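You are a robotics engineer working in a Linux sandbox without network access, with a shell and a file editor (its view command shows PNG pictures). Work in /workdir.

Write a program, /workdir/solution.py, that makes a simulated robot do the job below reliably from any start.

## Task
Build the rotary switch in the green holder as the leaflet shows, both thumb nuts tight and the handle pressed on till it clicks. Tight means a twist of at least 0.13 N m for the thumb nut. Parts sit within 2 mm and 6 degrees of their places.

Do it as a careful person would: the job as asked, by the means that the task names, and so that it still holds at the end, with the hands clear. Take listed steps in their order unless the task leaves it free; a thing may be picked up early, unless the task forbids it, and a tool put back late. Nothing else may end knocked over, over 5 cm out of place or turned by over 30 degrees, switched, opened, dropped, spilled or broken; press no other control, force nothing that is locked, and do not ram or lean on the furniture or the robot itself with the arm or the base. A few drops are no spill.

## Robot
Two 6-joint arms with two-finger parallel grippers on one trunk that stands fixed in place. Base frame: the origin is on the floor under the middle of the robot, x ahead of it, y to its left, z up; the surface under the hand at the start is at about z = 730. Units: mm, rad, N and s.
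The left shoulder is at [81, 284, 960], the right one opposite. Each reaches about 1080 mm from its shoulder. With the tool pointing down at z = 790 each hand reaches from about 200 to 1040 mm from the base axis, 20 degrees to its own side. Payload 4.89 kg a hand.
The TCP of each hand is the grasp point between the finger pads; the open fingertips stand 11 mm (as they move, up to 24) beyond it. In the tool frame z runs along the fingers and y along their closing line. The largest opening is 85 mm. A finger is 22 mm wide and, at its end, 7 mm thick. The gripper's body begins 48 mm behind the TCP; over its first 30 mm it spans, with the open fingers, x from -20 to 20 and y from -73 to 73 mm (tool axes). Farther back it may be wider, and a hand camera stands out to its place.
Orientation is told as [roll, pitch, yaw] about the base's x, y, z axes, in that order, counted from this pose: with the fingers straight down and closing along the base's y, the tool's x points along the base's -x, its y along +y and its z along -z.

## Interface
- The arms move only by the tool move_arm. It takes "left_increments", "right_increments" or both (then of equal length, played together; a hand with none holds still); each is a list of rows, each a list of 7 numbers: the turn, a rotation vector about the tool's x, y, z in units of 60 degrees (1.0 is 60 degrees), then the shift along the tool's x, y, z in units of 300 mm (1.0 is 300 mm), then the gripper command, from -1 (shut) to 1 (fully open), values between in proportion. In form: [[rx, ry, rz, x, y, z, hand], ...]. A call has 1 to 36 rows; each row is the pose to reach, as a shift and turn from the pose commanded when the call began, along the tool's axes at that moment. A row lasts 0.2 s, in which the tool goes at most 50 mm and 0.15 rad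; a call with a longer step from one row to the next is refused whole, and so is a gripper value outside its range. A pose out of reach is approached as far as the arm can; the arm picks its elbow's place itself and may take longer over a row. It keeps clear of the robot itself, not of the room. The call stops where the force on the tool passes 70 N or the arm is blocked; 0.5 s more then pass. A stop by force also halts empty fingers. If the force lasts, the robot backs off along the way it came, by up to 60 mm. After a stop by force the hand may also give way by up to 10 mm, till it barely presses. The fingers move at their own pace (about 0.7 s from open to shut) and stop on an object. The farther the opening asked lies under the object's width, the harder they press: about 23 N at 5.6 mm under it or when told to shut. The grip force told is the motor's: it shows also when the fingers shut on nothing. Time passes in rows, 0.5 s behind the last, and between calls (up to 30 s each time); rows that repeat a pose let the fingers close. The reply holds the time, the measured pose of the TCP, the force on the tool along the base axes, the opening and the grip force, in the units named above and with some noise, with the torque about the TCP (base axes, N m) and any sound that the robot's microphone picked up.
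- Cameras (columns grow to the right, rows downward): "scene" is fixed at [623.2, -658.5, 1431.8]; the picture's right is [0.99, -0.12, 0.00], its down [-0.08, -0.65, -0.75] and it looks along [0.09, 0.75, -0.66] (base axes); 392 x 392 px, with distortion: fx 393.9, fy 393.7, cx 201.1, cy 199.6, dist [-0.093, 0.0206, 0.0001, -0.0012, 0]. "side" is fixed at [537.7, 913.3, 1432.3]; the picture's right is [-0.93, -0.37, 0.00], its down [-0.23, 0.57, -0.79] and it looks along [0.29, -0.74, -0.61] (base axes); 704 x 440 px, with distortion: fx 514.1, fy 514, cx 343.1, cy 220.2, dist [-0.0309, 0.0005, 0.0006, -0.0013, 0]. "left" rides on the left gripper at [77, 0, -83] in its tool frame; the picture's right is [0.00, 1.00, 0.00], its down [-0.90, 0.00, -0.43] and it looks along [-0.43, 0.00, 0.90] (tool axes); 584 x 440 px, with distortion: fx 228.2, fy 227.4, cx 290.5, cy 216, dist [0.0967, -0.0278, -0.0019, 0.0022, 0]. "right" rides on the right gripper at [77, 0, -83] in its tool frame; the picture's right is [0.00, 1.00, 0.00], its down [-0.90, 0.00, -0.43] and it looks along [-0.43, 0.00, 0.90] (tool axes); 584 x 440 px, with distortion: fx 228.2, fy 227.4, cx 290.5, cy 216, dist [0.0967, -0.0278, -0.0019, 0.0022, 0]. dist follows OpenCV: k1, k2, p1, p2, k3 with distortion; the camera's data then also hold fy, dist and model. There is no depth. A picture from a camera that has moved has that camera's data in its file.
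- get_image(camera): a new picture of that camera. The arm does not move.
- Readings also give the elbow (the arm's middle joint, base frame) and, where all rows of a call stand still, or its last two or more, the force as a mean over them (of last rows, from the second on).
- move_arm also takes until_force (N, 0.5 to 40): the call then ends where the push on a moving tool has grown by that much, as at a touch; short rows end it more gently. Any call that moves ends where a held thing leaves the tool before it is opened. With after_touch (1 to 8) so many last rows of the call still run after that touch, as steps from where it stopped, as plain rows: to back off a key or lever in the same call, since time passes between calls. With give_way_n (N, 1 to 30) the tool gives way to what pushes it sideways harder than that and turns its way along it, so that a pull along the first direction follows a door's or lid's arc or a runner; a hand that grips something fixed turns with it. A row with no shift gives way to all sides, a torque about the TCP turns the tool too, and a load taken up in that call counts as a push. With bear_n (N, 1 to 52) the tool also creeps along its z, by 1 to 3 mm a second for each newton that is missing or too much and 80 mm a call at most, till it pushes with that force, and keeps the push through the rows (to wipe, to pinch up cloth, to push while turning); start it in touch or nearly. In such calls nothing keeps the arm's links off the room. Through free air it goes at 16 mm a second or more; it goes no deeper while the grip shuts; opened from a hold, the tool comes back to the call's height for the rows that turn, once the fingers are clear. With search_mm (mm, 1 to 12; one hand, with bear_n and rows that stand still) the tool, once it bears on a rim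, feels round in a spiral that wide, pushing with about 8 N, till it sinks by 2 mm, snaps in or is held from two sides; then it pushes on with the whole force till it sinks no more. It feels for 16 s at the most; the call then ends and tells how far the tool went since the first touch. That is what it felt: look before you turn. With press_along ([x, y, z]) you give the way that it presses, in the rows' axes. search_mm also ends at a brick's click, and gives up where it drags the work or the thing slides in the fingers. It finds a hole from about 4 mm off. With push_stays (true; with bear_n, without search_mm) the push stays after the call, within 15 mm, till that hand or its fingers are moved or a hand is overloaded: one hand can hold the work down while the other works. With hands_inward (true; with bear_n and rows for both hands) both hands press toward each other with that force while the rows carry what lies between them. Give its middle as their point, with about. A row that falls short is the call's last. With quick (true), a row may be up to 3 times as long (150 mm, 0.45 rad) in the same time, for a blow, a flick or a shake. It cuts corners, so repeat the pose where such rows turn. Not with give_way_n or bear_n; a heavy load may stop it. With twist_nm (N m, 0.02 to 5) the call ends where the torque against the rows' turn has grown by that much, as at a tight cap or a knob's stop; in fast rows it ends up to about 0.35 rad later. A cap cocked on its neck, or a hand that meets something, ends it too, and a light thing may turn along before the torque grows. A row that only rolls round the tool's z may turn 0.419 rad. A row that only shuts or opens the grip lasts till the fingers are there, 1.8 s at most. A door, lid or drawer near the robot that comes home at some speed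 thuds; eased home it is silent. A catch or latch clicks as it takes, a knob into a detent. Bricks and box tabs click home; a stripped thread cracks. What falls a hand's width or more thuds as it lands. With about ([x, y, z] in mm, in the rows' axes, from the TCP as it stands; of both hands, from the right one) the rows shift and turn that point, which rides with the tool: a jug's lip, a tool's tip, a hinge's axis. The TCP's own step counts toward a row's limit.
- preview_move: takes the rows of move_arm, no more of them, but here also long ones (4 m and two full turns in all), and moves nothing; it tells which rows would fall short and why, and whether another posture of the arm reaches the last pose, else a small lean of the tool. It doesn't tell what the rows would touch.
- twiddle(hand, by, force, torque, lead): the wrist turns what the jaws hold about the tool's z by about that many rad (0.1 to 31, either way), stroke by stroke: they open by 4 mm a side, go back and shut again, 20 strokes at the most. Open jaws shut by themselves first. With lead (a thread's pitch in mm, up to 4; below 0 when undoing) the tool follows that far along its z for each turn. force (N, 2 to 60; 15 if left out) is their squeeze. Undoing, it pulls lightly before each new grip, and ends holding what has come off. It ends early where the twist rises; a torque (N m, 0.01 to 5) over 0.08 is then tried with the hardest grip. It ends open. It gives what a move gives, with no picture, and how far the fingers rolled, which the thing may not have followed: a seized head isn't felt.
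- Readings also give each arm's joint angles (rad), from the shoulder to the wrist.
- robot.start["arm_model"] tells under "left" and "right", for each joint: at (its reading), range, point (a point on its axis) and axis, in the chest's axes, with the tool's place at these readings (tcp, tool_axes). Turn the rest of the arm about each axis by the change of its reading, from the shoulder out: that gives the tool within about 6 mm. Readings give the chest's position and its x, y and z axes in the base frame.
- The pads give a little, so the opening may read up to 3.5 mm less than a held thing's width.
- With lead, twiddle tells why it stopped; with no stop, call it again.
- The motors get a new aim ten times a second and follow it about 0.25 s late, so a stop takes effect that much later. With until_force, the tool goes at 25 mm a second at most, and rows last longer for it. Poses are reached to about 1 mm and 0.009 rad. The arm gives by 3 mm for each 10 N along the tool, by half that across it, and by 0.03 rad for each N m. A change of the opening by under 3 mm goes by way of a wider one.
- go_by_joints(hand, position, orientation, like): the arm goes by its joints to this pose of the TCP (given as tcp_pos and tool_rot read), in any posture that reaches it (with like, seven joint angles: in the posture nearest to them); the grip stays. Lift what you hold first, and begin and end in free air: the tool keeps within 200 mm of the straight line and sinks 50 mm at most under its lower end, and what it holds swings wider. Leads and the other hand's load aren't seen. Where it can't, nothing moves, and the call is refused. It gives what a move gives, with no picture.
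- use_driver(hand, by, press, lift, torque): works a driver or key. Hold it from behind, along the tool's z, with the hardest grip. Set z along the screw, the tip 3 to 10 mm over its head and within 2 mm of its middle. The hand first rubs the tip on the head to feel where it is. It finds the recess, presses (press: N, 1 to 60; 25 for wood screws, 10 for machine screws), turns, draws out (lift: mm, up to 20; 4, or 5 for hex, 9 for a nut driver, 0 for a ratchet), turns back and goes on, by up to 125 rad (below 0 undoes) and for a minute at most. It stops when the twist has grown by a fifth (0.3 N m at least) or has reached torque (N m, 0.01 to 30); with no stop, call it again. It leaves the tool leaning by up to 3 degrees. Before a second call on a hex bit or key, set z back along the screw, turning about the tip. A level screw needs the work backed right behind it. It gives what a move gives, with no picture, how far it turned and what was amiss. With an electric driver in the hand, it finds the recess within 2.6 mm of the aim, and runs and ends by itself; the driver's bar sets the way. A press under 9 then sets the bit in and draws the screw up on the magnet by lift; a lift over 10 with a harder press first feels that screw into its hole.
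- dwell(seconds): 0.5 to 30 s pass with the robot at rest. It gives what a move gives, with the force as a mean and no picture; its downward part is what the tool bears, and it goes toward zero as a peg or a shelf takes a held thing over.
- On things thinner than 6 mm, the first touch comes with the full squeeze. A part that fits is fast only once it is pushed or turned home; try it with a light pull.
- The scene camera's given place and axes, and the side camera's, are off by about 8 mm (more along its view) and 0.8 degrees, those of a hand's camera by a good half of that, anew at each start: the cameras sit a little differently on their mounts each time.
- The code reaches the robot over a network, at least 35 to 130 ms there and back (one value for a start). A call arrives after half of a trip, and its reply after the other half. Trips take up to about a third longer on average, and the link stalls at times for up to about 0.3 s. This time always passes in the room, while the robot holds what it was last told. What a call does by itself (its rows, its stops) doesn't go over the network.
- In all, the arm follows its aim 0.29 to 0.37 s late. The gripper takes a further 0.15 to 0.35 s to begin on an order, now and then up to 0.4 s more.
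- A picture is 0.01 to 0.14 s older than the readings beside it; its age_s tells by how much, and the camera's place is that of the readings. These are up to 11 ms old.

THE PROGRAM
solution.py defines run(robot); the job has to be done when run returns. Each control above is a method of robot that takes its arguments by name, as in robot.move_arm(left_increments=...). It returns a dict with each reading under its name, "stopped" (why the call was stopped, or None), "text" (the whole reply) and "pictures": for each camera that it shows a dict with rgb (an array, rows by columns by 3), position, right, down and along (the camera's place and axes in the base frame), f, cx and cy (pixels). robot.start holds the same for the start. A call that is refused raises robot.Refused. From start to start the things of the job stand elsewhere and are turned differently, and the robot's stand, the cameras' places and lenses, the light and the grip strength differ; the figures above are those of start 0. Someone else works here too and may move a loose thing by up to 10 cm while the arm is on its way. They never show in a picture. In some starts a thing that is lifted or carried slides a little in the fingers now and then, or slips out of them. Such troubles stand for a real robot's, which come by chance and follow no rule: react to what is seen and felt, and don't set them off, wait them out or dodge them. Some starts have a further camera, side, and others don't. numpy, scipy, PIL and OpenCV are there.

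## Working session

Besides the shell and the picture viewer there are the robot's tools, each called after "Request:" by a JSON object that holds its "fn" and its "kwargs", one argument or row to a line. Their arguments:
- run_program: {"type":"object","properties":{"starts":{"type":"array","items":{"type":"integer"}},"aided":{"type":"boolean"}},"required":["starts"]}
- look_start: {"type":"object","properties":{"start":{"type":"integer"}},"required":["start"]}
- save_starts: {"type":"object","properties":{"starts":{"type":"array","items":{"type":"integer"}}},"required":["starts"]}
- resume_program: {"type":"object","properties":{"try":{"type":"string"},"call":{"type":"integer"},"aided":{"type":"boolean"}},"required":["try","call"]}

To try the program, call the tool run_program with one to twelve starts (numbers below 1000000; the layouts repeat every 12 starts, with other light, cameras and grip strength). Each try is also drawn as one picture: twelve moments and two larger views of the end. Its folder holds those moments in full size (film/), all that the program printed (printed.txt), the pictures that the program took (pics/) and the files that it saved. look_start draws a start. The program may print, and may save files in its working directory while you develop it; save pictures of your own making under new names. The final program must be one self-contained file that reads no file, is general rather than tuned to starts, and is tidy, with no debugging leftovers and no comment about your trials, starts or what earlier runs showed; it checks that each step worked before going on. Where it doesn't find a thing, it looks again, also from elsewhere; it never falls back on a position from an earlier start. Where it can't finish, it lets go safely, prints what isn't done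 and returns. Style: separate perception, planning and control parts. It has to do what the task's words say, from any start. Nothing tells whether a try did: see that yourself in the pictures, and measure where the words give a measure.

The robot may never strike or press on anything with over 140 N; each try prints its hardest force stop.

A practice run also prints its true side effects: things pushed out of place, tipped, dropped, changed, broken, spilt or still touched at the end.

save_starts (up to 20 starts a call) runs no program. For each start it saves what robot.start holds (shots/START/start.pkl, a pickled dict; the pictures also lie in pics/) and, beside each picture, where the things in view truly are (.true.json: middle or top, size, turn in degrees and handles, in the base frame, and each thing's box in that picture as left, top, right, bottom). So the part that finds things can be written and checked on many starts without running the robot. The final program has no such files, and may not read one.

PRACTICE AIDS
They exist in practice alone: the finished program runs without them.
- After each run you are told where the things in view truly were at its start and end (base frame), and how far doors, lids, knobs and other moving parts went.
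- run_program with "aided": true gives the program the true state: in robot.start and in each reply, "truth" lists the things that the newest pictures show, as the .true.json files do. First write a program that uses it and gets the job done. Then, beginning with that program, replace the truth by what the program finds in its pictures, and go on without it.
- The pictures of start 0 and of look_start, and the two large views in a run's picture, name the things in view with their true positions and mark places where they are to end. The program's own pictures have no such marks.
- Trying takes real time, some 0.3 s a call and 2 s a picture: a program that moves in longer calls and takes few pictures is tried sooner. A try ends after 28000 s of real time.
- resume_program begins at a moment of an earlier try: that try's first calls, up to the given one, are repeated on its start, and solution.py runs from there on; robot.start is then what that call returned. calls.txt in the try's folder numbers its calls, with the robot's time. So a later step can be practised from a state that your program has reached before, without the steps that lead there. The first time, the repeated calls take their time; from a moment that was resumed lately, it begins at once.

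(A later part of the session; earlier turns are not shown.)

```bash
cd /workdir; ls; wc -l src/*.py; ls runs | tail -15; cat dev/hl.sh dev/lg.sh; cat dev/show.py
```

```text
data
dev
pics
runs
shots
solution.py
src
start0
tmp
    14 src/a_head.py
   174 src/b_geometry.py
   384 src/c_kit.py
   584 src/d_perception.py
   115 src/e_bench.py
   373 src/f_planning.py
   235 src/g_control.py
   478 src/h_job.py
  2357 total
025_start7002
025_start7014
025_start7026
026_start8004
026_start8005
026_start8006
026_start8007
026_start8008
026_start8009
026_start8010
026_start8011
026_start8012
026_start8013
026_start8014
026_start8015
#!/bin/bash
# hl.sh run pattern nlines [occurrence] : high-level lines only
awk -v p="$2" -v k="${4:-1}" '$0~p{c++} c>=k' /workdir/runs/$1*/log.txt | grep -v -E "^\S+ \S+     |STEP" | sed -E "s/ +/ /g; s/\[ /[/g; s/ cpu [0-9]+//; s/'//g; s/^\[[0-9]+ /[/; s/([0-9]{2,})\.[0-9] /\1 /g; s/([0-9]{2,})\.[0-9]?\]/\1]/g; s/\. / /g" | cut -c1-${W:-190} | head -$3
#!/bin/bash
# lg.sh run pattern nlines [occurrence]
awk -v p="$2" -v k="${4:-1}" '$0~p{c++} c>=k' /workdir/runs/$1*/log.txt | grep -v -E "/settle|^\S+ \S+      [a-z ]+ \[.* yaw" | sed -E 's/ T \[[^]]*\]//; s/; the commanded pose is now the measured one//; s/ +/ /g; s/\[ /[/g' | cut -c1-${W:-200} | head -$3
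from off import *
ALL={s.name:s for s in (*SHAPES.values(),HOLDER,STAND)}
def things(L): return [Thing(ALL.get(n) or next(s for s in EVERY if s.name==n),Pose(p,R),sc) for n,p,R,sc in L or []]
EVERY=[v for v in globals().values() if isinstance(v,Shape)]
def pvf(f):
    p=pickle.load(open(f,'rb')); m=CameraMount(); a=p['mount']; p['rgb']=cv2.imdecode(p['png'],1)
    m.told=Pose(a[0],a[1]); m.offset=a[2]; m.correction=Pose(a[3],a[4]); v=View(p,m,p['gap']); v.raw=p; v.name=os.path.basename(f)[:-4]
    v.settled=things(p['settled']); v.loose=things(p['loose']); v.load=(things(p['load']) or [None])[0]; v.run=f.split('/')[-3]
    return v
def pvs(run,name): return [pvf(f) for f in sorted(glob.glob(f'/workdir/runs/{run}*/v/{name}*.pkl'))]
def pv(run,name): return pvs(run,name)[0]
def crop(v,z=2,box=(170,140,410,380),gain=1.3):
    im=v.rgb[box[1]:box[3],box[0]:box[2],::-1][::-1,::-1]
    return label(np.ascontiguousarray(np.clip(cv2.resize(im,None,fx=z,fy=z,interpolation=cv2.INTER_CUBIC)*gain,0,255).astype(np.uint8)),v.run[-2:]+' '+v.name)
def around(v,p,r=40,px=300,gain=1.3):
    c=v.project(np.array([p]))[0]; s=px/(2*r); A=np.array([[-s,0,px/2+s*c[0]],[0,-s,px/2+s*c[1]]])
    return label(np.clip(cv2.warpAffine(v.rgb[:,:,::-1].copy(),A,(px,px),flags=cv2.INTER_CUBIC)*gain,0,255).astype(np.uint8),v.run[-2:]+' '+v.name)
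if __name__=='__main__':
    save([crop(v,1.6) for a in sys.argv[1:] for v in pvs(*a.split('/'))],4)
def bench_of(v,drop_last=True):
    B=Bench(v.settled[0],Thing(LEAFLET,Pose(v.raw['leaflet'],LEAFLET_AXES))); B.stand=v.settled[1]; B.fitted=v.settled[2:]; B.loose=v.loose[:-1] if drop_last else list(v.loose); return B
def ft(t): return t and f'{t.shape.name} {t.middle.round(1)} yaw {np.degrees(t.pose.yaw):.0f} tilt {np.degrees(t.pose.tilt):.0f} sc {t.score:.2f}'
```

```bash
cd /workdir; cat src/h_job.py
```

```text
# ======================================================================================
# The job
# ======================================================================================

class Scout:
    """Takes the hands to where they can see, and keeps the bench's record up to date."""

    OVERVIEWS = ((600, 60), (700, 200), (520, -40))                 # x and y toward the hand's own side
    CALIBRATION_VIEWS = ((-2.6, (0, -0.35), 200), (-1.57, (0.5, -0.4), 230), (-0.6, (-0.5, -0.15), 230),
                         (0.4, (0, -0.05), 205), (1.57, (-0.5, -0.45), 230), (2.6, (0.45, -0.15), 230))
    TILES = tuple((x, y, 0) for y in (-340, -115, 110, 335) for x in (-220, -30, 160))      # from the holder
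    TILE_SIZE = 380
    SURE = 0.42             # a sighting of more merit than this ends a search

    def __init__(self, team, to_do):
        self.team, self.to_do = team, to_do
        self.surveys = 0
        self.first_looks = []       # at the table: pairs of a view and the middle of its tile
        self.switch_view = None     # of the switch as far as it is built

    @property
    def bench(self):
        return self.team.bench

    @property
    def shapes(self):
        """Those of the parts that have still to be fitted."""
        return [step.shape for step in self.to_do]

    def get_bearings(self):
        """Finds the holder and the leaflet, learns how the hand cameras sit, and finds the parts."""
        self.team.use('right')
        holders = []
        for side in ('left', 'right'):
            self.team.use(side)
            overview = self._overview()
            holders.append(self._calibrate())
            self.bench.holder.pose = mean_pose(holders)
            self.bench.leaflet = find_leaflet([overview], self.bench.holder.pose)
            self.first_looks += self._tile_views(np.zeros(3), 0.0)
        looks = self.first_looks
        self.bench.take_stock(looks, self.TILE_SIZE, self.shapes)
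        while self.bench.missing(self.shapes) and self.surveys < 2:
            looks = looks + self._survey()
            self.bench.take_stock(looks, self.TILE_SIZE, self.shapes)
        if not self.bench.stand:
            raise Trouble('the stand with the spindle is not in sight')

    def _overview(self):
        arm = self.team.arm
        for x, y in self.OVERVIEWS:
            self.team.travel(Pose((x, y if arm.side == 'left' else -y, 1080), tool_axes(0.0, (0.45, 0.0))))
            view = arm.look()
            if self.bench:
                return view
            holder = find_fixture([(view, np.array([750, arm.aim.p[1], TABLE]))], HOLDER, 620)
            if holder:
                self.team.work_at(Bench(holder, find_leaflet([view], holder.pose)))
                return view
        raise Trouble('the green holder is not in sight')

    def _calibrate(self):
        """Learns the working hand's camera mount from the holder. Returns the holder's pose."""
        arm, holder = self.team.arm, self.bench.holder.pose
        heading = arm.kinematics.heading(Pose(holder.p, FINGERS_DOWN))
        for offset in (0.0, 0.3):
            views, tools = [], []
            for yaw, slant, distance in self.CALIBRATION_VIEWS:
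                view = self.team.view(holder.p + UP * HOLDER.height, distance, heading + yaw + offset, slant)
                if view:
                    views.append(view)
                    tools.append(arm.pose)
            if len(views) >= 4:
                arm.mount.correction = Pose()
                arm.mount.match_readings(views, tools)
                pose, scores = calibrate(views, HOLDER, holder)
                if np.median(scores) > 0.45:
                    return pose
        raise Trouble(f'the {arm.side} camera does not show the holder well enough')

    def _tile_views(self, offset, yaw):
        middles = [self.bench.holder.pose.p + tile + offset for tile in self.TILES]
        looks = [(self.team.view(middle, 240, yaw), middle) for middle in middles
                 if (middle[1] > 0) == (self.team.arm.side == 'left')]
        return [look for look in looks if look[0]]

    def _survey(self):
        """Looks over the whole table, from other places each time."""
        self.surveys += 1
        looks = []
        for side in sorted(PARKING, key=lambda name: name != self.team.arm.side):
            self.team.use(side)
            looks += self._tile_views(about_z(2.0 * self.surveys) @ (50, 0, 0), 1.2 * (-1) ** self.surveys)
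        return looks

    def _look_again(self, looks):
        looks = sorted(looks, key=lambda look: look[0].mount.side != self.team.arm.side)
        return [(self.team.view_again(view), middle) for view, middle in looks]

    def look_at(self, part):
        """An upright part as the hand sees it from where it hovers; None if it is no longer there."""
        view, bench = self.team.arm.look(), self.bench
        if part.shape is SPINDLE:
            stand = refine([view], STAND, part.pose @ SPINDLE_IN_STAND.inverse(), cover=[part])
            return Thing(SPINDLE, stand.pose @ SPINDLE_IN_STAND) if stand.score > 0.3 else part
        return identify(view, part, [other.shape for other in bench.loose], bench.settled)

    def examine(self, thing):
        """Looks at a supposed part from close by and from all sides. Returns the ways in which it may lie."""
        bench, known, heading = self.bench, self.bench.things, self.team.turn_to(thing.middle)
        bench.loose.append(thing)
        try:
            views = [self.team.view(thing.middle, 150 + thing.shape.size.max(), heading + yaw, (0.0, 0.2),
                                    CARRYING_HEIGHT + 7) for yaw in (-2.3, -0.8, 0.8, 2.3)]
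        finally:
            bench.loose.remove(thing)
        views = list(filter(None, views))
        if not views:
            return [thing]
        in_berths = self._in_berths(views, thing.shape, known)
        return fit_again(views, thing, known) + [part for part in in_berths if norm(part.middle - thing.middle) < 25]

    def _in_berths(self, views, shape, known):
        """How the part would lie if it had dropped toward its seat or, for the spindle, back into its stand."""
        parts, step = [], self.to_do[0]
        if shape is step.shape:
            seat = self.bench.holder.pose @ step.end
            parts.append(find_in_place(views, shape, seat, TABLE + step.entry - seat.p[2], known))
        if shape is SPINDLE:
            berth = self.bench.stand.pose @ SPINDLE_IN_STAND
            part = find_in_place(views, shape, berth, 0, known)
            parts.append(Thing(shape, berth, part.score) if part.in_line_with(berth) else part)
        return parts

    def _find_newcomer(self, lost, tiles):
        """The best sighting of the lost part among what is new on the tiles and the switch, and its merit."""
        bench = self.bench
        on_switch = self._look_again([(self.switch_view, bench.holder.pose.p)] if self.switch_view else [])
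        on_table = self._look_again(tiles)
        table_views, switch_views = ([view for view, _ in looks] for looks in (on_table, on_switch))

        def merit(thing):
            novelty = bench.novelty(thing, table_views, switch_views)
            return (bench.credit(thing) + novelty) / 2 if novelty > 0.12 and bench.may_be_ours(thing) else 0.0

        sightings = [*find_fallen(on_table + on_switch, lost, self.TILE_SIZE, bench.things),
                     *self._in_berths(table_views + switch_views, lost.shape, bench.things)]
        sightings = sorted((thing for thing in sightings if merit(thing) > 0.2),
                           key=lambda thing: min(norm(thing.middle - lost.middle), 200) / 2000 - merit(thing))
        best = (None, 0.0)
        for thing in sightings[:3]:
            best = max([best, *((seen, merit(seen)) for seen in self.examine(thing) if seen.score > 0.3)],
                       key=lambda rated: rated[1])
            if best[1] > self.SURE:
                break
        return best

    def search(self, lost):
        """Looks for a part round where it was last, then everywhere. Lists it and returns True if it is found."""
        tiles = sorted(self.first_looks, key=lambda look: norm((look[1] - lost.middle)[:2]))
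        for count, enough in ((4, 0.34), (len(tiles), 0.26)):
            part, merit = self._find_newcomer(lost, tiles[:count])
            if merit > enough:
                self.bench.loose.insert(0, part)
                return True
        self.bench.renew_stock(self._survey() + self._survey(), self.TILE_SIZE, self.shapes)
        if lost.shape in self.bench.missing(self.shapes):
            print(f'No {lost.shape.name} in sight.')
            return False
        return True

    def follow(self, thing):
        """Finds out where and how a part has come to rest that was let go in this pose."""
        known, dropped = self.bench.things, Thing(thing.shape, thing.pose.raised(TABLE - thing.footing[2]))
        seen = best_of(part for part in self.examine(dropped) if not lies_inside(part, known))
        if seen and seen.score > 0.42:
            self.bench.loose.insert(0, seen)
        else:
            self.search(thing)

    def confirm(self, part):
        """Whether a part is in its seat. The hand begins over the switch with its fingers open."""
        view = self.team.arm.look()
        if not seated_pose([view], part, self.bench.settled).is_seen_in(part.pose):
            seen = best_of(self.examine(part))
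            if not (seen and seen.is_seen_in(part.pose)):
                return False
        self.switch_view = view
        return True


class Builder:
    """Does the leaflet's steps, one after the other."""

    ROUNDS_PER_STEP = 20    # a search in vain counts for five
    SEATED = 1.8            # a part that stops this little over its seat is in it
    FAIRLY_SEATED = 3.2     # up to here it may have slid in the fingers: any rim would hold it higher
    LIGHT_GRIP = 13.5       # on a nut this opening slips long before the thread can come to harm
    STROKE_GAP = 24.0
    TIGHT = 0.145           # N m that a nut has to resist with
    SNUG = (0.22, 0.27)     # N m that it is given for a margin, as far as the grip holds

    def __init__(self, robot):
        self.team = Team(robot)
        self.to_do = leaflet_steps()
        self.scout = Scout(self.team, self.to_do)
        self.planner = None
        self.unlisted = None        # the part at hand where it was last, while the bench has no place for it
        self.rounds_left = 0

    @property
    def arm(self):
        return self.team.arm

    @property
    def bench(self):
        return self.team.bench

    @property
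    def step(self):
        return self.to_do[0]

    def build(self):
        self.scout.get_bearings()
        self.planner = TransferPlanner({side: arm.kinematics for side, arm in self.team.arms.items()}, self.bench)
        while self.to_do:
            self._do_step()
            self.to_do.pop(0)

    def _do_step(self):
        troubled, self.rounds_left = False, self.ROUNDS_PER_STEP
        while self.rounds_left > 0:
            self.rounds_left -= 1
            try:
                if troubled:
                    self._recover()
                troubled = False
                if self._advance():
                    return
            except Trouble as trouble:
                print(f'{self.step.name}: {trouble}')
                troubled, self.unlisted = True, trouble.dropped or self.unlisted
        raise Trouble(f'the {self.step.name} could not be fitted')

    def _advance(self):
        """Moves one part, or looks for one. Returns whether the step is done."""
        transfer = self.planner.plan(self.to_do, self.arm.side)
        if not transfer:
            self._renew_record()
            return False
        if not self._take(transfer.part, transfer.pick):
            return False
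        if not transfer.final:
            self.arm.shift(UP * lift_height(transfer.part.shape))
            self._put_down(transfer.target, transfer.part.is_upright)
            return False
        self._fit(transfer.target if transfer.part.in_line_with(transfer.target) else self._bring(transfer.target))
        return True

    def _renew_record(self):
        """Looks for the step's part anew, when none can be taken."""
        part = next((part for part in self.bench.loose if part.shape is self.step.shape), None)
        if part:
            self.bench.remove(part)
        self.bench.bumps.clear()
        self._search(part or Thing(self.step.shape, self.bench.seat(self.step)))

    def _search(self, part):
        self.unlisted = part
        if not self.scout.search(part):
            self.rounds_left -= 4
        self.unlisted = None

    def _take(self, part, pick):
        """Grasps the part. Returns False, with the record put right, if it is not where it was."""
        arm, shape, hold, source = self.team.use(pick.side), part.shape, pick.hold, pick.source
        arm.opening = pick.opening
        self.team.travel(hover_pose(shape, source, hold))
        seen = self.scout.look_at(Thing(shape, source)) if part.is_upright else Thing(shape, source)
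        self.bench.remove(part)
        if not seen and not self.bench.times_missed(part):
            self.bench.misses.append(part)
            self._search(part)
            return False
        seen = seen or Thing(shape, source)
        if seen.shape is not shape or not close_to(seen.pose, source, 3.0, 0.12):
            self.bench.loose.insert(0, seen)
            return False
        self.unlisted, tool = seen, seen.pose @ hold.tool
        self.bench.misses.append(part)
        arm.settle(hover_pose(shape, seen.pose, hold), 1.0)
        if arm.feel(tool.p - arm.pose.p, 6):
            if norm(arm.pose.p - tool.p) > 3:
                self.bench.bumps.append(arm.fingertips)
                raise Trouble(f'the fingers met something beside the {shape.name}')
            arm.settle(tool.at_height(max(tool.p[2], arm.pose.p[2] + 0.5)), 0.5)
        else:
            arm.settle(tool, 0.5)
        arm.grasp(shape, hold.tool.inverse().shifted(arm.pose.local(tool.p) * (1, 0, 1)), hold.width)
        self.bench.misses.pop()
        self.bench.bumps.clear()
        return True

    def _put_down(self, place, sure):
        """Sets the held part on the table. Unless its hold is sure, it is looked at afterwards."""
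        arm = self.arm
        part, hold, margin = Thing(arm.load.shape, place), arm.hold, 16 if sure else 26
        tool = place @ hold.tool
        self.team.travel(tool.raised(margin))
        if not arm.feel(UP * -(margin + 12), 4):
            raise Trouble(f'the {part.shape.name} does not reach the table')
        sure, self.unlisted = sure and abs(arm.pose.p[2] - tool.p[2]) < 4, part
        arm.let_go(hold.width + 14)
        arm.shift(-arm.aim.R[:, 2] * (reach_in(part.shape, hold) + 16))
        if sure:
            self.bench.loose.insert(0, part)
        else:
            self.scout.follow(part)
        self.unlisted = None

    def _bring(self, seat):
        """Carries the held part to just over its way in. Returns the seat as it is seen from there."""
        arm, step = self.arm, self.step
        arm.shift(UP * lift_height(step.shape))
        self.team.travel(seat.at_height(TABLE + step.waiting_height) @ arm.hold.tool)
        if step.shape is BRIDGE:
            seat = bridge_seat(arm.look(), seat, self.bench.settled, arm.load)
        self._line_up(seat)
        return seat

    def _line_up(self, seat):
        arm = self.arm
        over_entry = seat.at_height(TABLE + self.step.entry + 2) @ arm.hold.tool
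        arm.settle(over_entry.at_height(arm.pose.p[2]), 1.2)
        if arm.feel(UP * (over_entry.p[2] - arm.pose.p[2]), 6):
            if arm.pose.p[2] > over_entry.p[2] + 4:
                raise Trouble(f'the {self.step.name} met something over its place')
            over_entry = over_entry.at_height(arm.pose.p[2] + 1.5)
        arm.settle(over_entry, point=arm.load.pose.p)

    def _fit(self, seat):
        arm, step = self.arm, self.step
        part = self.unlisted = Thing(step.shape, seat.at_height(TABLE + step.end.p[2]))
        if not self._sink(seat, 3):
            self._draw_out(step.entry + 5)
            self._line_up(seat)
            if not self._sink(seat, 4.5):
                raise Trouble(f'the {step.name} does not go into its seat')
        if step.shape is NUT:
            self._tighten(self._run_down(seat))
        elif step.shape is HANDLE:
            self._press_home(seat)
        arm.let_go(arm.load_width + RELEASE)
        self._rise_over_switch()
        arm.set_gap(FULL_GAP)
        if not self.scout.confirm(part):
            raise Trouble(f'the {step.name} is not in its seat')
        self.bench.fitted.append(part)
        self.unlisted = None

    def _height_over(self, seat):
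        return (self.arm.pose @ self.arm.load.pose).p[2] - seat.p[2]

    def _sink(self, seat, width):
        """Lowers the held part, feeling for the way wherever it stands on a rim. Returns whether it is down."""
        arm, shape = self.arm, self.step.shape
        for _ in range(3):
            arm.feel(UP * -(max(self._height_over(seat), 0) + 3), 6)
            height = self._height_over(seat)
            if height < self.SEATED or shape is HANDLE and (arm.clicked or height < 5.5):
                return True
            arm.search_downward(width, 8)
            if self._height_over(seat) > height - 1.5:
                break
        return self._height_over(seat) < (8 if shape is SPINDLE else self.FAIRLY_SEATED)

    def _draw_out(self, height):
        """Lifts the held part until its underside is this high over the table."""
        rise = TABLE + height - (self.arm.pose @ self.arm.load.pose).p[2]
        if rise > 0:
            self.arm.draw_up(rise)

    def _rise_over_switch(self):
        self.arm.shift(UP * max(TABLE + SPINDLE_TOP + 22 - lowest_point(self.arm.aim, self.arm.opening), 10))

    def _run_down(self, seat):
        """Turns the held nut most of the way down in light strokes. Returns the pose at which a stroke begins."""
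        arm = self.arm
        run = THREAD_START + min(self._height_over(seat), 0) - PLATE_TOP
        start, width = arm.aim.raised(-0.5), arm.load_width
        arm.load = None
        if distance_between(start, seat) > 1.5:
            start = Pose((*seat.p[:2], start.p[2]), start.R)
            arm.set_gap(self.STROKE_GAP)
            arm.settle(start)
            arm.set_gap(0)
        end = start @ Pose(R=about_z(NUT_SWEEP))
        for stroke in range(int(run / NUT_PITCH * 2 * np.pi / NUT_SWEEP)):
            if stroke:
                arm.roll_to(end, self.LIGHT_GRIP)
            else:
                arm.roll_to(end, 0, 0.2, twist_nm=0.2)
            if arm.gap < width - 2.5:
                raise Trouble('the nut is no longer between the fingers')
            arm.roll_to(start, self.STROKE_GAP)
        return start

    def _tighten(self, start):
        """Turns the nut on until it is tight and then some more, and tries it once again."""
        def resists(torque):
            stopped = self.arm.twiddle(NUT_SWEEP - 0.2, torque)
            self.arm.roll_to(start, self.STROKE_GAP)
            return stopped

        for _ in range(20):
            if resists(self.TIGHT):
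                for torque in self.SNUG:
                    resists(torque)
                if resists(self.TIGHT):
                    return
        raise Trouble('the nut does not come tight')

    def _press_home(self, seat):
        """Presses the handle on until it has clicked or, if it was on already, stays at its depth."""
        arm = self.arm
        home = seat @ arm.hold.tool
        arm.load = None
        for force in (8, 16, 24):
            arm.feel(UP * (min(home.p[2] - arm.pose.p[2], 0) - force / 2), force)
            if arm.clicked:
                return
        if arm.pose.p[2] > home.p[2] + self.SEATED:
            raise Trouble('the handle does not click')

    def _recover(self):
        """Gets the working hand free and empty, and the record right again."""
        arm = self.arm
        at_switch = distance_between(arm.pose, self.bench.holder.pose) < 55
        if arm.load:
            self._draw_out(self.step.waiting_height if at_switch else 14)
            spot = self.planner.resting_place(arm.side, arm.load.shape, arm.hold, arm.pose)
            if not spot:
                raise Trouble(f'there is no room for the {arm.load.shape.name}')
            return self._put_down(spot, False)
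        arm.let_go(max(arm.gap + RELEASE, arm.opening))
        if at_switch:
            self._rise_over_switch()
        else:
            arm.shift(-arm.aim.R[:, 2] * 30)
        if self.unlisted:
            self._search(self.unlisted)

    def _let_go_here(self):
        """The last resort: sets what the hand holds on whatever is under it."""
        if self.arm.load:
            self.arm.feel(UP * (TABLE - self.arm.pose.p[2]), 4)
            self.arm.let_go(self.arm.load_width + RELEASE)
            self._rise_over_switch()

    def finish(self):
        """Leaves both hands empty and clear of the work."""
        self.unlisted = None
        for action in [self._recover, self._let_go_here] * bool(self.planner and self.to_do) + [self.team.park]:
            try:
                action()
            except Exception as error:
                print(f'While finishing: {error}')


def run(robot):
    builder = Builder(robot)
    try:
        builder.build()
    except Exception as error:
        print(f'Giving up: {error}. Not done: {", ".join(step.name for step in builder.to_do)}.')
    builder.finish()
```

```bash
cd /workdir; cat src/a_head.py src/b_geometry.py src/c_kit.py
```

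```text
"""Builds the rotary switch in the green holder, step by step as the leaflet shows.

Sections: geometry, the kit (shapes and steps), perception, planning, control, the job.
Lengths are in mm, angles in rad, forces in N; poses are in the base frame unless named otherwise.
"""
import re
from dataclasses import dataclass
from functools import cached_property
from itertools import islice, product

import cv2
import numpy as np
from scipy.spatial.transform import Rotation


# ======================================================================================
# Geometry
# ======================================================================================

UP = np.array([0.0, 0.0, 1.0])
FINGERS_DOWN = np.diag([-1.0, 1.0, -1.0])
QUARTER = np.pi / 2
SIDES = (-1, 1)


def turn(vector):
    """Rotation matrix of a rotation vector."""
    return cv2.Rodrigues(np.asarray(vector, float))[0]


def turn_vector(matrix):
    return Rotation.from_matrix(matrix).as_rotvec()


def about_z(angle):
    c, s = np.cos(angle), np.sin(angle)
    return np.array([[c, -s, 0.0], [s, c, 0.0], [0.0, 0.0, 1.0]])


def wrap(angle, period=2 * np.pi):
    return (angle + period / 2) % period - period / 2


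def norm(vectors):
    return np.linalg.norm(vectors, axis=-1)


def unit(vectors):
    return vectors / np.maximum(norm(vectors), 1e-9)[..., None]


class Pose:
    """A rigid placement: position p and axes R (as columns)."""

    def __init__(self, p=(0, 0, 0), R=None):
        self.p = np.array(p, float)
        self.R = np.eye(3) if R is None else R

    @staticmethod
    def upright(x, y, z, yaw=0.0):
        return Pose((x, y, z), about_z(yaw))

    def __matmul__(self, other):
        return Pose(self.p + self.R @ other.p, self.R @ other.R)

    def inverse(self):
        return Pose(-self.R.T @ self.p, self.R.T)

    def apply(self, points):
        return np.asarray(points) @ self.R.T + self.p

    def local(self, points):
        return (np.asarray(points) - self.p) @ self.R

    def shifted(self, by):
        return Pose(self.p + by, self.R)

    def raised(self, by):
        return self.shifted(UP * by)

    def at_height(self, z):
        return self.raised(z - self.p[2])

    def spun(self, angle, pivot):
        """Turned about the upright line through the pivot."""
        spin = about_z(angle)
        return Pose(pivot + spin @ (self.p - pivot), spin @ self.R)

    @property
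    def yaw(self):
        return np.arctan2(self.R[1, 0], self.R[0, 0])

    @property
    def tilt(self):
        return np.arccos(np.clip(self.R[2, 2], -1, 1))


def distance_between(a, b):
    """The level distance between two poses."""
    return norm((a.p - b.p)[:2])


def close_to(a, b, distance, angle):
    return norm(a.p - b.p) < distance and norm(turn_vector(a.R.T @ b.R)) < angle


def mean_pose(poses):
    return Pose(np.mean([p.p for p in poses], 0), Rotation.from_matrix([p.R for p in poses]).mean().as_matrix())


def tool_axes(yaw, lean=(0.0, 0.0)):
    """Axes of a tool turned by yaw whose fingers then swing from straight down toward lean (x, y)."""
    return turn((lean[1], -lean[0], 0.0)) @ about_z(yaw) @ FINGERS_DOWN


def yaw_and_lean(axes):
    """The inverse of tool_axes."""
    lean = unit(axes[:2, 2]) * np.arccos(np.clip(-axes[2, 2], -1, 1))
    flat = turn((-lean[1], lean[0], 0.0)) @ axes @ FINGERS_DOWN
    return np.arctan2(flat[1, 0], flat[0, 0]), lean


def box_distance(points, boxes, most=40.0):
    """The least distance from any of the points to any of the boxes (low corner, high corner)."""
    outside = np.maximum(np.maximum(boxes[:, 0] - points[:, None], points[:, None] - boxes[:, 1]), 0)
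    return float(norm(outside).min(initial=most))


class Kinematics:
    """Reach and wrist range of one arm, from the arm model that the robot reports."""

    MAX_STRETCH = 0.998
    MIN_STRETCH = 0.3
    FOREARM_ROOM = 76.0

    def __init__(self, model, chest):
        points = np.array(model['point'], float)
        hinge = np.array(model['axis'][1], float)
        tcp, along = np.array(model['tcp'], float), np.array(model['tool_axes'][2], float)

        def span(a, b):
            return norm(np.cross(b - a, hinge))

        self.shoulder = points[0] + chest
        self.upper_arm, self.forearm = span(points[1], points[3]), span(points[3], points[4])
        self.hand = abs((tcp - points[5]) @ along)
        wrist = tcp - self.hand * along
        self.offset = (wrist - points[0]) @ hinge
        self.knuckle = span(points[4], wrist)
        self.roll_limit = model['range'][6][1] - 0.1
        self.keep_out = np.zeros((0, 2, 3))     # boxes that the forearm has to stay clear of

    def _posture(self, pose):
        """The arm's heading, the end of its forearm from the shoulder, and the wrist's roll."""
        wrist = pose.p - self.hand * pose.R[:, 2] - self.shoulder
        distance = max(norm(wrist[:2]), abs(self.offset) + 1)
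        heading = np.arctan2(wrist[1], wrist[0]) - np.arcsin(self.offset / distance)
        hinge = np.array([-np.sin(heading), np.cos(heading), 0.0])
        outward = unit(np.cross(pose.R[:, 2], hinge))
        roll = np.arctan2(pose.R[:, 1] @ -outward, pose.R[:, 1] @ np.cross(outward, pose.R[:, 2]))
        return heading, wrist - self.offset * hinge - self.knuckle * outward, roll

    def _forearm_room(self, end):
        length = norm(end)
        ahead = end / length
        along = (length ** 2 + self.upper_arm ** 2 - self.forearm ** 2) / (2 * length)
        elbow = ahead * along + unit(UP - ahead * ahead[2]) * np.sqrt(max(self.upper_arm ** 2 - along ** 2, 0))
        return box_distance(self.shoulder + np.linspace(elbow, end, 16), self.keep_out, 100.0)

    def heading(self, pose):
        return self._posture(pose)[0]

    def stretch(self, pose):
        return norm(self._posture(pose)[1]) / (self.upper_arm + self.forearm)

    def roll(self, pose):
        return self._posture(pose)[2]

    def reaches(self, *poses):
        return all(self.MIN_STRETCH < norm(end) / (self.upper_arm + self.forearm) < self.MAX_STRETCH
                   and abs(roll) < self.roll_limit and self._forearm_room(end) > self.FOREARM_ROOM
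                   for _, end, roll in map(self._posture, poses))

    def unwound_yaw(self, pose):
        """The tool's yaw, counted so that going evenly between two of them keeps the wrist in range."""
        near = self.heading(pose) + self.roll(pose)
        return near + wrap(yaw_and_lean(pose.R)[0] - near)


# ======================================================================================
# The hand and the kit
# ======================================================================================

TABLE = 730.0
FULL_GAP = 85.0
CAMERA_TILT = np.arctan2(0.43, 0.9028)
CAMERA_IN_TOOL = Pose((76.9, 0.0, -82.75), np.array([[0, -np.cos(CAMERA_TILT), -np.sin(CAMERA_TILT)],
                                                     [1, 0, 0],
                                                     [0, -np.sin(CAMERA_TILT), np.cos(CAMERA_TILT)]]))


def fingertip(gap):
    """How far the fingertips stand beyond the TCP: they swing on links as the gripper shuts."""
    return np.sqrt(57.5 ** 2 - (37 - (85.4 - gap) / 2) ** 2) - 33


FINGER_BOXES = 5


def hand_boxes(gap):
    """The hand as boxes (low corner, high corner) in the tool frame; each has a mirror image in y."""
    half, tip = gap / 2, fingertip(gap)
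    return np.array([
        [(-11, half, tip - 5), (11, half + 7, tip)],
        [(-11, half, tip - 38), (11, half + 13, tip - 5)],
        [(-14, half, tip - 58), (14, half + 31, tip - 38)],
        [(-19.5, 7, -48), (19.5, half + 19, tip - 37)],
        [(-20, 0, -107), (20, 62 + half * 0.28, -48)],
        [(-58, 0, -150), (40, 40, -85)],
        [(40, 0, -130), (98, 28, -78)],
        [(-60, 0, -310), (60, 60, -150)]], float)


@dataclass(frozen=True)
class Prism:
    """An upright block or, if hollow, a recess. Its plan is a rounded rectangle or (radius None) an ellipse."""
    size: tuple
    span: tuple
    radius: float | None = 0.0
    at: tuple = (0.0, 0.0)
    hollow: bool = False
    trust: tuple = (1.0, 0.3, 0.6)      # how well its top edge, foot and flanks show in pictures

    @property
    def corners(self):
        """Those of the plan, if they are sharp."""
        if self.radius is None or self.radius > 1:
            return []
        return [self.at + (np.array(self.size) / 2 - 0.25 * self.radius) * signs for signs in product(SIDES, SIDES)]

    def outline(self, spacing):
        """Points round the plan and their outward normals."""
        half = np.array(self.size) / 2
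        if self.radius is None:
            angles = np.linspace(0, 2 * np.pi, max(8, int(np.pi * half.sum() / spacing)), endpoint=False)
            circle = np.c_[np.cos(angles), np.sin(angles)]
            return circle * half + self.at, unit(circle / half)
        points, normals = [], []
        for quadrant in range(4):
            a, b = half[::-1] if quadrant % 2 else half
            straight = b - max(self.radius, 0.7)
            along = np.linspace(-straight, straight, max(2, int(2 * straight / spacing) + 1))
            count = int(self.radius * QUARTER / spacing)
            angles = (np.arange(count) + 0.5) / max(count, 1) * QUARTER
            arc = np.c_[np.cos(angles), np.sin(angles)]
            flat = about_z(quadrant * QUARTER)[:2, :2].T
            points += [np.c_[np.full(len(along), a), along] @ flat, ((a, b) + (arc - 1) * self.radius) @ flat]
            normals += [np.tile(flat[0], (len(along), 1)), arc @ flat]
        return np.concatenate(points) + self.at, np.concatenate(normals)

    def grid(self, step):
        """Points over the top."""
        x, y = (np.arange(-int(s / 2 / step), int(s / 2 / step) + 1) * step + c for s, c in zip(self.size, self.at))
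        points = np.array([(a, b, self.span[1]) for a, b in product(x, y)])
        return points[self.covers(points)]

    def covers(self, points, margin=0.0):
        """Which points lie within the plan, grown by the margin."""
        x, y = np.abs(points[..., 0] - self.at[0]), np.abs(points[..., 1] - self.at[1])
        a, b = (max(size / 2 + margin, 0.01) for size in self.size)
        if self.radius is None:
            return (x / a) ** 2 + (y / b) ** 2 <= 1
        r = self.radius
        return np.maximum(x - a + r, 0) ** 2 + np.maximum(y - b + r, 0) ** 2 <= r * r


def recess(size, span, radius=0.0, at=(0.0, 0.0), floor=0.0, rim=1.0):
    return Prism(size, span, radius, at, True, (rim, floor, 0.0))


def mark(size, z, radius=0.0, at=(0.0, 0.0), trust=1.0):
    """Something flat on a face, which shows by its outline only."""
    return Prism(size, (z - 0.01, z), radius, at, True, (trust, 0.0, 0.0))


class Shape:
    """A thing as prisms in its own frame, whose origin is the middle of its underside.

    Its tips are the turns (about x and y, in degrees) with which it may come to rest after a fall.
    Its anchor is the point by whose colour it is then spotted.
    """

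    def __init__(self, name, colour, prisms, symmetry=np.pi, tips=(), anchor=None):
        self.name, self.colour, self.prisms, self.symmetry = name, colour, prisms, symmetry
        self.attitudes = [turn(np.radians([x, y, 0])) for x, y in ((0, 0), *tips)]
        self.blocks = [p for p in prisms if not p.hollow]
        self.height = max(p.span[1] for p in self.blocks)
        self.radius = max(norm(p.outline(1.0)[0]).max() for p in self.blocks)
        self.spacing = float(np.clip(self.radius / 16, 0.9, 3.0))
        rims = [(p, *p.outline(self.spacing), z, trust) for p in prisms
                for z, trust in zip(p.span[::-1], p.trust) if trust]
        self.rim_points = np.concatenate([np.c_[xy, np.full(len(xy), z)] for _, xy, _, z, _ in rims])
        self.rim_tangents = np.concatenate([np.c_[-n[:, 1], n[:, 0], np.zeros(len(n))] for _, _, n, _, _ in rims])
        self.rim_trust = np.concatenate([np.full(len(xy), trust) for _, xy, _, _, trust in rims])
        self.flanks = [(p, p.outline(0.4)[0]) for p in self.blocks if p.trust[2]]
        self.levels = np.unique([z for p in prisms for z in p.span] + list(np.arange(4.0, self.height, 4.0)))
        self.skin = self._skin()
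        self.box = np.array([self.skin.min(0), self.skin.max(0)])
        self.middle = self.box.mean(0)
        self.size = self.box[1] - self.box[0]
        self.anchor = self.middle if anchor is None else np.array(anchor, float)
        self.face = self._face()
        self.girdle = self.skin[np.abs(self.skin[:, 2] - self.anchor[2]) < 4] * (0.8, 0.8, 0) + self.anchor * UP

    @property
    def is_plate(self):
        return self.radius > 25

    def resting_poses(self, place):
        """Its pose in each attitude, with its anchor over the place and its lowest point level with it."""
        return [Pose(place - (*(axes @ self.anchor)[:2], (self.skin @ axes[2]).min()), axes)
                for axes in self.attitudes]

    def _skin(self):
        """Points over the outside, for keeping clear of it."""
        rings = []
        for block in self.blocks:
            outline = block.outline(3.0)[0]
            for z in np.linspace(*block.span, 2 + int(np.diff(block.span)[0] / (8 if self.is_plate else 4))):
                rings.append(np.c_[outline, np.full(len(outline), z)])
            rings.append(block.grid(8.0))
        return np.concatenate(rings)

    def _face(self):
        """Points on the first block's top, away from edges, where its colour shows."""
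        block = self.prisms[0]
        top = block.grid(self.spacing * 1.3)
        keep = block.covers(top, -1.0)
        for other in self.prisms[1:]:
            if other.span[1] >= block.span[1] > other.span[0] - 0.1 and other.span[1] - other.span[0] > 0.1:
                keep &= ~other.covers(top, 1.0)
        return top[keep]

    def solid(self, points, margin=0.0):
        inside = np.zeros(points.shape[:-1], bool)
        for prism in self.prisms:
            grow = -margin if prism.hollow else margin
            within = (points[..., 2] > prism.span[0]) & (points[..., 2] < prism.span[1]) & prism.covers(points, grow)
            inside = inside & ~within if prism.hollow else inside | within
        return inside

    def hides(self, points, eye, margin=-0.15):
        """Which points this shape hides from the eye; all in its own frame."""
        rays, steepness = unit(eye - points), unit(eye - self.middle)[2]
        levels = np.r_[self.levels - 0.05 * np.sign(steepness), self.levels + 0.4 * np.sign(steepness)]
        lengths = (levels - points[:, 2:]) / np.where(np.abs(rays[:, 2:]) < 1e-3, 1e-3, rays[:, 2:])
        if abs(steepness) < 0.6:
            lengths = np.c_[lengths, np.tile(0.4 * 1.6 ** np.arange(9), (len(points), 1))]
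        ahead = (lengths > 0.12) & (lengths < norm(eye - points)[:, None])
        return (self.solid(points[:, None] + lengths[..., None] * rays[:, None], margin) & ahead).any(1)

    def edges(self, eye, up):
        """Points on the edges that show from the eye, their tangents and how far each is trusted."""
        points, tangents, trust = [self.rim_points], [self.rim_tangents], [self.rim_trust]
        for block, outline in self.flanks:
            to_middle, to_outline = np.array(block.at) - eye[:2], outline - eye[:2]
            bearing = np.arctan2(to_outline @ (-to_middle[1], to_middle[0]), to_outline @ to_middle)
            lines = [] if block.covers(eye, 2.0) else outline[[bearing.argmin(), bearing.argmax()]]
            z = np.arange(block.span[0] + 1.5, block.span[1] - 1, self.spacing * (1.5 if up[2] > 0.8 else 1.0))
            for line in block.corners if up[2] < 0.8 and block.corners else lines:
                points.append(np.c_[np.tile(line, (len(z), 1)), z])
                tangents.append(np.tile(UP, (len(z), 1)))
                trust.append(np.full(len(z), block.trust[2]))
        points, tangents, trust = map(np.concatenate, (points, tangents, trust))
        if up[2] < 0.8:
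            trust = np.where(points @ up > (self.skin @ up).min() + 1.5, 1.0, 0.3)
        seen = ~self.hides(points, eye)
        return points[seen], tangents[seen], trust[seen]


@dataclass(eq=False)
class Thing:
    """A shape at a pose, with how strongly the pictures speak for it."""
    shape: Shape
    pose: Pose
    score: float = 1.0

    @property
    def skin(self):
        return self.pose.apply(self.shape.skin)

    @property
    def middle(self):
        return self.pose.apply(self.shape.middle)

    @property
    def footing(self):
        """The point under its anchor that is level with its lowest point."""
        return np.array([*self.pose.apply(self.shape.anchor)[:2], self.skin[:, 2].min()])

    @property
    def heading(self):
        """The direction of the more level of its x and y axes."""
        axis = self.pose.R[:, np.abs(self.pose.R[2, :2]).argmin()]
        return np.arctan2(axis[1], axis[0])

    @property
    def is_upright(self):
        """Whether it stands as the kit was laid out: on the table or, for the spindle, at the height of its stand."""
        level = TABLE + (SPINDLE_IN_STAND.p[2] if self.shape is SPINDLE else 0.0)
        return self.pose.tilt < 0.01 and abs(self.pose.p[2] - level) < 0.1

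    def in_line_with(self, seat):
        """Whether it is in the seat or on the straight way down into it."""
        askew = wrap(self.pose.yaw - seat.yaw, self.shape.symmetry) if self.shape.symmetry else 0.0
        return distance_between(self.pose, seat) < 3.5 and self.pose.tilt < 0.3 and abs(askew) < 0.25

    def is_seen_in(self, seat):
        return (self.score > 0.3 and self.in_line_with(seat) and self.pose.tilt < 0.1
                and norm(self.pose.p - seat.p) < 2.6)

    def hides(self, points, eye, margin):
        return self.shape.hides(self.pose.local(points), self.pose.local(eye), margin)

    def covers(self, points, margin=0.0):
        """Which points lie within its plan."""
        if self.pose.tilt > 0.5:
            return norm((np.asarray(points)[..., None, :] - self.skin)[..., :2]).min(-1) < margin + 4
        return np.any([block.covers(self.pose.local(points), margin) for block in self.shape.blocks], 0)


ROD_OFFSET = 31.0
BRIDGE_OFFSET = 19.0


def rod_holes(height):
    return [recess((6.1, 6.1), (0, height), None, (s * ROD_OFFSET, 0), floor=0.02) for s in SIDES]


def cam(name, colour, size):
    return Shape(name, colour, [Prism(size, (0, 10.8), None), recess((10.6, 7.6), (0, 10.8), floor=0.02)],
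                 tips=[(90, 0) if size[0] > size[1] else (0, 90)])


def screws(at, z):
    return [mark((6.4, 6.4), z + 0.8, None, (x * at[0], y * at[1]), 0.4) for x in SIDES for y in SIDES]


LEAFLET = Shape('leaflet', 'ivory', [Prism((297, 420), (0, 1), at=(148.5, 0), trust=(1, 0, 0))])
LEAFLET_AXES = turn((0, -np.pi / 3, 0))
HOLDER = Shape('holder', 'green', [Prism((124.5, 99.8), (0, 17.8), 5, trust=(1, 0.1, 0.3)),
                                   recess((77, 57), (10, 17.8), floor=0.3), *screws((54.5, 43), 17.8)])
STAND = Shape('spindle stand', 'green', [Prism((55, 45), (0, 21.8), 5), *screws((19.5, 15.5), 21.8)])
LEANING = ((12, 0), (0, 10))
OVERTURNED = ((90, 0), (0, 90), (180, 0))
SPINDLE = Shape('spindle', 'red', [Prism((10, 7), (0, 87.5), trust=(0.5, 0.02, 1.0)),
                                   Prism((10, 7), (80.3, 84.8), trust=(0.3, 0.3, 0.0))],
                tips=((90, 0), (78, 0), (102, 0), (0, 90)), anchor=(0, 0, 82.5))
REAR_PLATE = Shape('rear plate', 'black', [
    Prism((76, 56), (0, 17.8), 4), recess((10.6, 7.5), (8, 17.8)),
    *[Prism((4.6, 4.6), (17.8, 80.5), None, (s * ROD_OFFSET, 0), trust=(0.2, 0, 0.7)) for s in SIDES]], tips=LEANING)
UNDERSIDE = recess((32, 51), (0, 7), floor=0.02, rim=0.0)
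DECK = Shape('deck', 'ivory', [
    Prism((75.8, 56), (0, 14.9), 3.6), *rod_holes(14.9), UNDERSIDE,
    *[recess((17, 10), (10.5, 14.9), at=(0, s * BRIDGE_OFFSET)) for s in SIDES],
    recess((26, 24.2), (10.5, 14.9), 4), recess((14.8, 12), (7, 10.5), 2, floor=0.02)], tips=LEANING + OVERTURNED)
FRONT_PLATE = Shape('front plate', 'black', [
    Prism((76, 55.8), (0, 10.9), 4), *rod_holes(10.9), UNDERSIDE,
    Prism((19.6, 16.8), (10.9, 17), trust=(0.7, 0.2, 0.3)), recess((14, 11), (7, 17), 2, floor=0.02)],
    tips=LEANING + OVERTURNED)
MARKING_PLATE = Shape('marking plate', 'yellow', [Prism((40, 52), (0, 7.8), 4), recess((21, 18), (0, 7.8))],
                      tips=((15, 0), (0, 20)))
RED_CAM = cam('red cam', 'red', (23.8, 17))
YELLOW_CAM = cam('yellow cam', 'yellow', (19, 21.8))
BLUE_CAM = cam('blue cam', 'blue', (21.8, 20))
BRIDGE = Shape('bridge', 'contact', [Prism((15.7, 9), (0, 10.6), 1), mark((13.4, 4.6), 11.3, trust=0.8),
                                     *[mark((3.6, 3.6), 11.6, None, (s * 4.8, 0), 0.3) for s in SIDES]],
               tips=OVERTURNED)
NUT = Shape('thumb nut', 'brass', [Prism((17.2, 17.2), (3.5, 12), None), mark((5, 5), 12.7, None),
                                   Prism((12.6, 12.6), (0, 3.5), None, trust=(0, 0.1, 0.3)),
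                                   mark((5, 5), -0.1, None)], 0, tips=((90, 0), (180, 0)))
HANDLE = Shape('handle', 'red', [Prism((37, 11.2), (9.3, 25), 3.5, trust=(1, 0.2, 0.6)),
                                 Prism((25.7, 25.7), (0, 9.3), None, trust=(0.6, 0.3, 0.6))],
               tips=((112, 0), (180, 0), (0, 90)))

SPINDLE_IN_STAND = Pose((0, 0, 4))


@dataclass(frozen=True)
class Grip:
    """How the fingers take a part."""
    along: str              # the part's axis along which they close
    width: float
    tip: float              # height of the fingertips over its underside
    offset: float = 0.0     # of the fingers from its middle, across the closing line
    pivot: float = 10.0     # how far behind the fingertips a pitched hand keeps that offset

    def hold(self, pitch=0.0):
        """The tool's pose in the part's frame, with the fingers pitched about the closing line."""
        yaw = QUARTER if self.along == 'x' else 0.0
        across = about_z(yaw)[:, 0]
        axes = tool_axes(yaw, across[:2] * pitch)
        tips = across * (self.offset + self.pivot * np.sin(pitch)) + UP * (self.tip + 11 * abs(np.sin(pitch)))
        return Pose(tips - axes[:, 2] * fingertip(self.width), axes)


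FITTING_GRIPS = {       # these leave the fingers room where the part goes
    REAR_PLATE: [Grip('y', 56, 9.5, pivot=52)],
    SPINDLE: [Grip('x', 10, 66)],
    DECK: [Grip('y', 56, 8.5)],
    RED_CAM: [Grip('y', 17, 5, pivot=25)],
    YELLOW_CAM: [Grip('x', 19, 5, pivot=25), Grip('y', 21.8, 5, pivot=25)],
    BLUE_CAM: [Grip('y', 20, 5, pivot=25)],
    BRIDGE: [Grip('x', 16, 5, -6.5), Grip('x', 16, 5, 6.5)],
    FRONT_PLATE: [Grip('y', 56, 3)],
    NUT: [Grip('y', 17.2, 1.8)],
    MARKING_PLATE: [Grip('y', 52, 2)],
    HANDLE: [Grip('y', 13.0, 11.5)]}


def shifting_grips(shape):
    """Grips that will do for moving a part to another place on the table."""
    if shape in (REAR_PLATE, NUT):
        return FITTING_GRIPS[shape]
    if shape is HANDLE:
        return [*FITTING_GRIPS[shape], Grip('x', 37.5, 13)]
    block = shape.blocks[0]
    tip = max(2.0, block.span[0] + 2, block.span[1] - 12)
    return [Grip('y', block.size[1], tip), Grip('x', block.size[0], tip)]


@dataclass(frozen=True)
class Step:
    """One part of the leaflet. Its seat is in the holder's frame, whose x runs along the line of the rods."""
    name: str
    shape: Shape
    seat: Pose
    entry: float        # the height of its underside at which it first meets the others

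    @property
    def end(self):
        """Its place in the finished switch: a nut runs on down from its seat."""
        return self.seat.at_height(PLATE_TOP) if self.shape is NUT else self.seat

    @property
    def waiting_height(self):
        """Where it is held for a last look before it goes down."""
        return (self.entry if self.shape in (REAR_PLATE, SPINDLE) else SPINDLE_TOP) + 9


SPINDLE_TOP = 103.0
ROD_TOP = 91.0
PLATE_TOP = 84.0
THREAD_START = 88.5         # a nut's underside when it rests on the rod's end
NUT_PITCH = 0.8


def leaflet_steps():
    def step(name, shape, entry, x=0.0, y=0.0, z=0.0, yaw=0.0):
        return Step(name, shape, Pose.upright(x, y, z, yaw), entry)

    steps = [step('rear plate', REAR_PLATE, HOLDER.height, z=10), step('spindle', SPINDLE, 28, z=15)]
    for level, shape in enumerate((RED_CAM, YELLOW_CAM, BLUE_CAM)):
        z = 28 + 15 * level
        steps += [step(f'deck {level + 1}', DECK, SPINDLE_TOP, z=z), step(shape.name, shape, SPINDLE_TOP, z=z + 10.5)]
        steps += [step(f'bridge {2 * level + n + 1}', BRIDGE, z + 15, y=side * BRIDGE_OFFSET, z=z + 10.5)
                  for n, side in enumerate(SIDES)]
    steps.append(step('front plate', FRONT_PLATE, SPINDLE_TOP, z=73))
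    steps += [step(f'thumb nut {n + 1}', NUT, ROD_TOP, x=side * ROD_OFFSET, z=THREAD_START)
              for n, side in enumerate(SIDES)]
    return steps + [step('marking plate', MARKING_PLATE, SPINDLE_TOP, z=PLATE_TOP),
                    step('handle', HANDLE, SPINDLE_TOP, z=93, yaw=QUARTER)]
```

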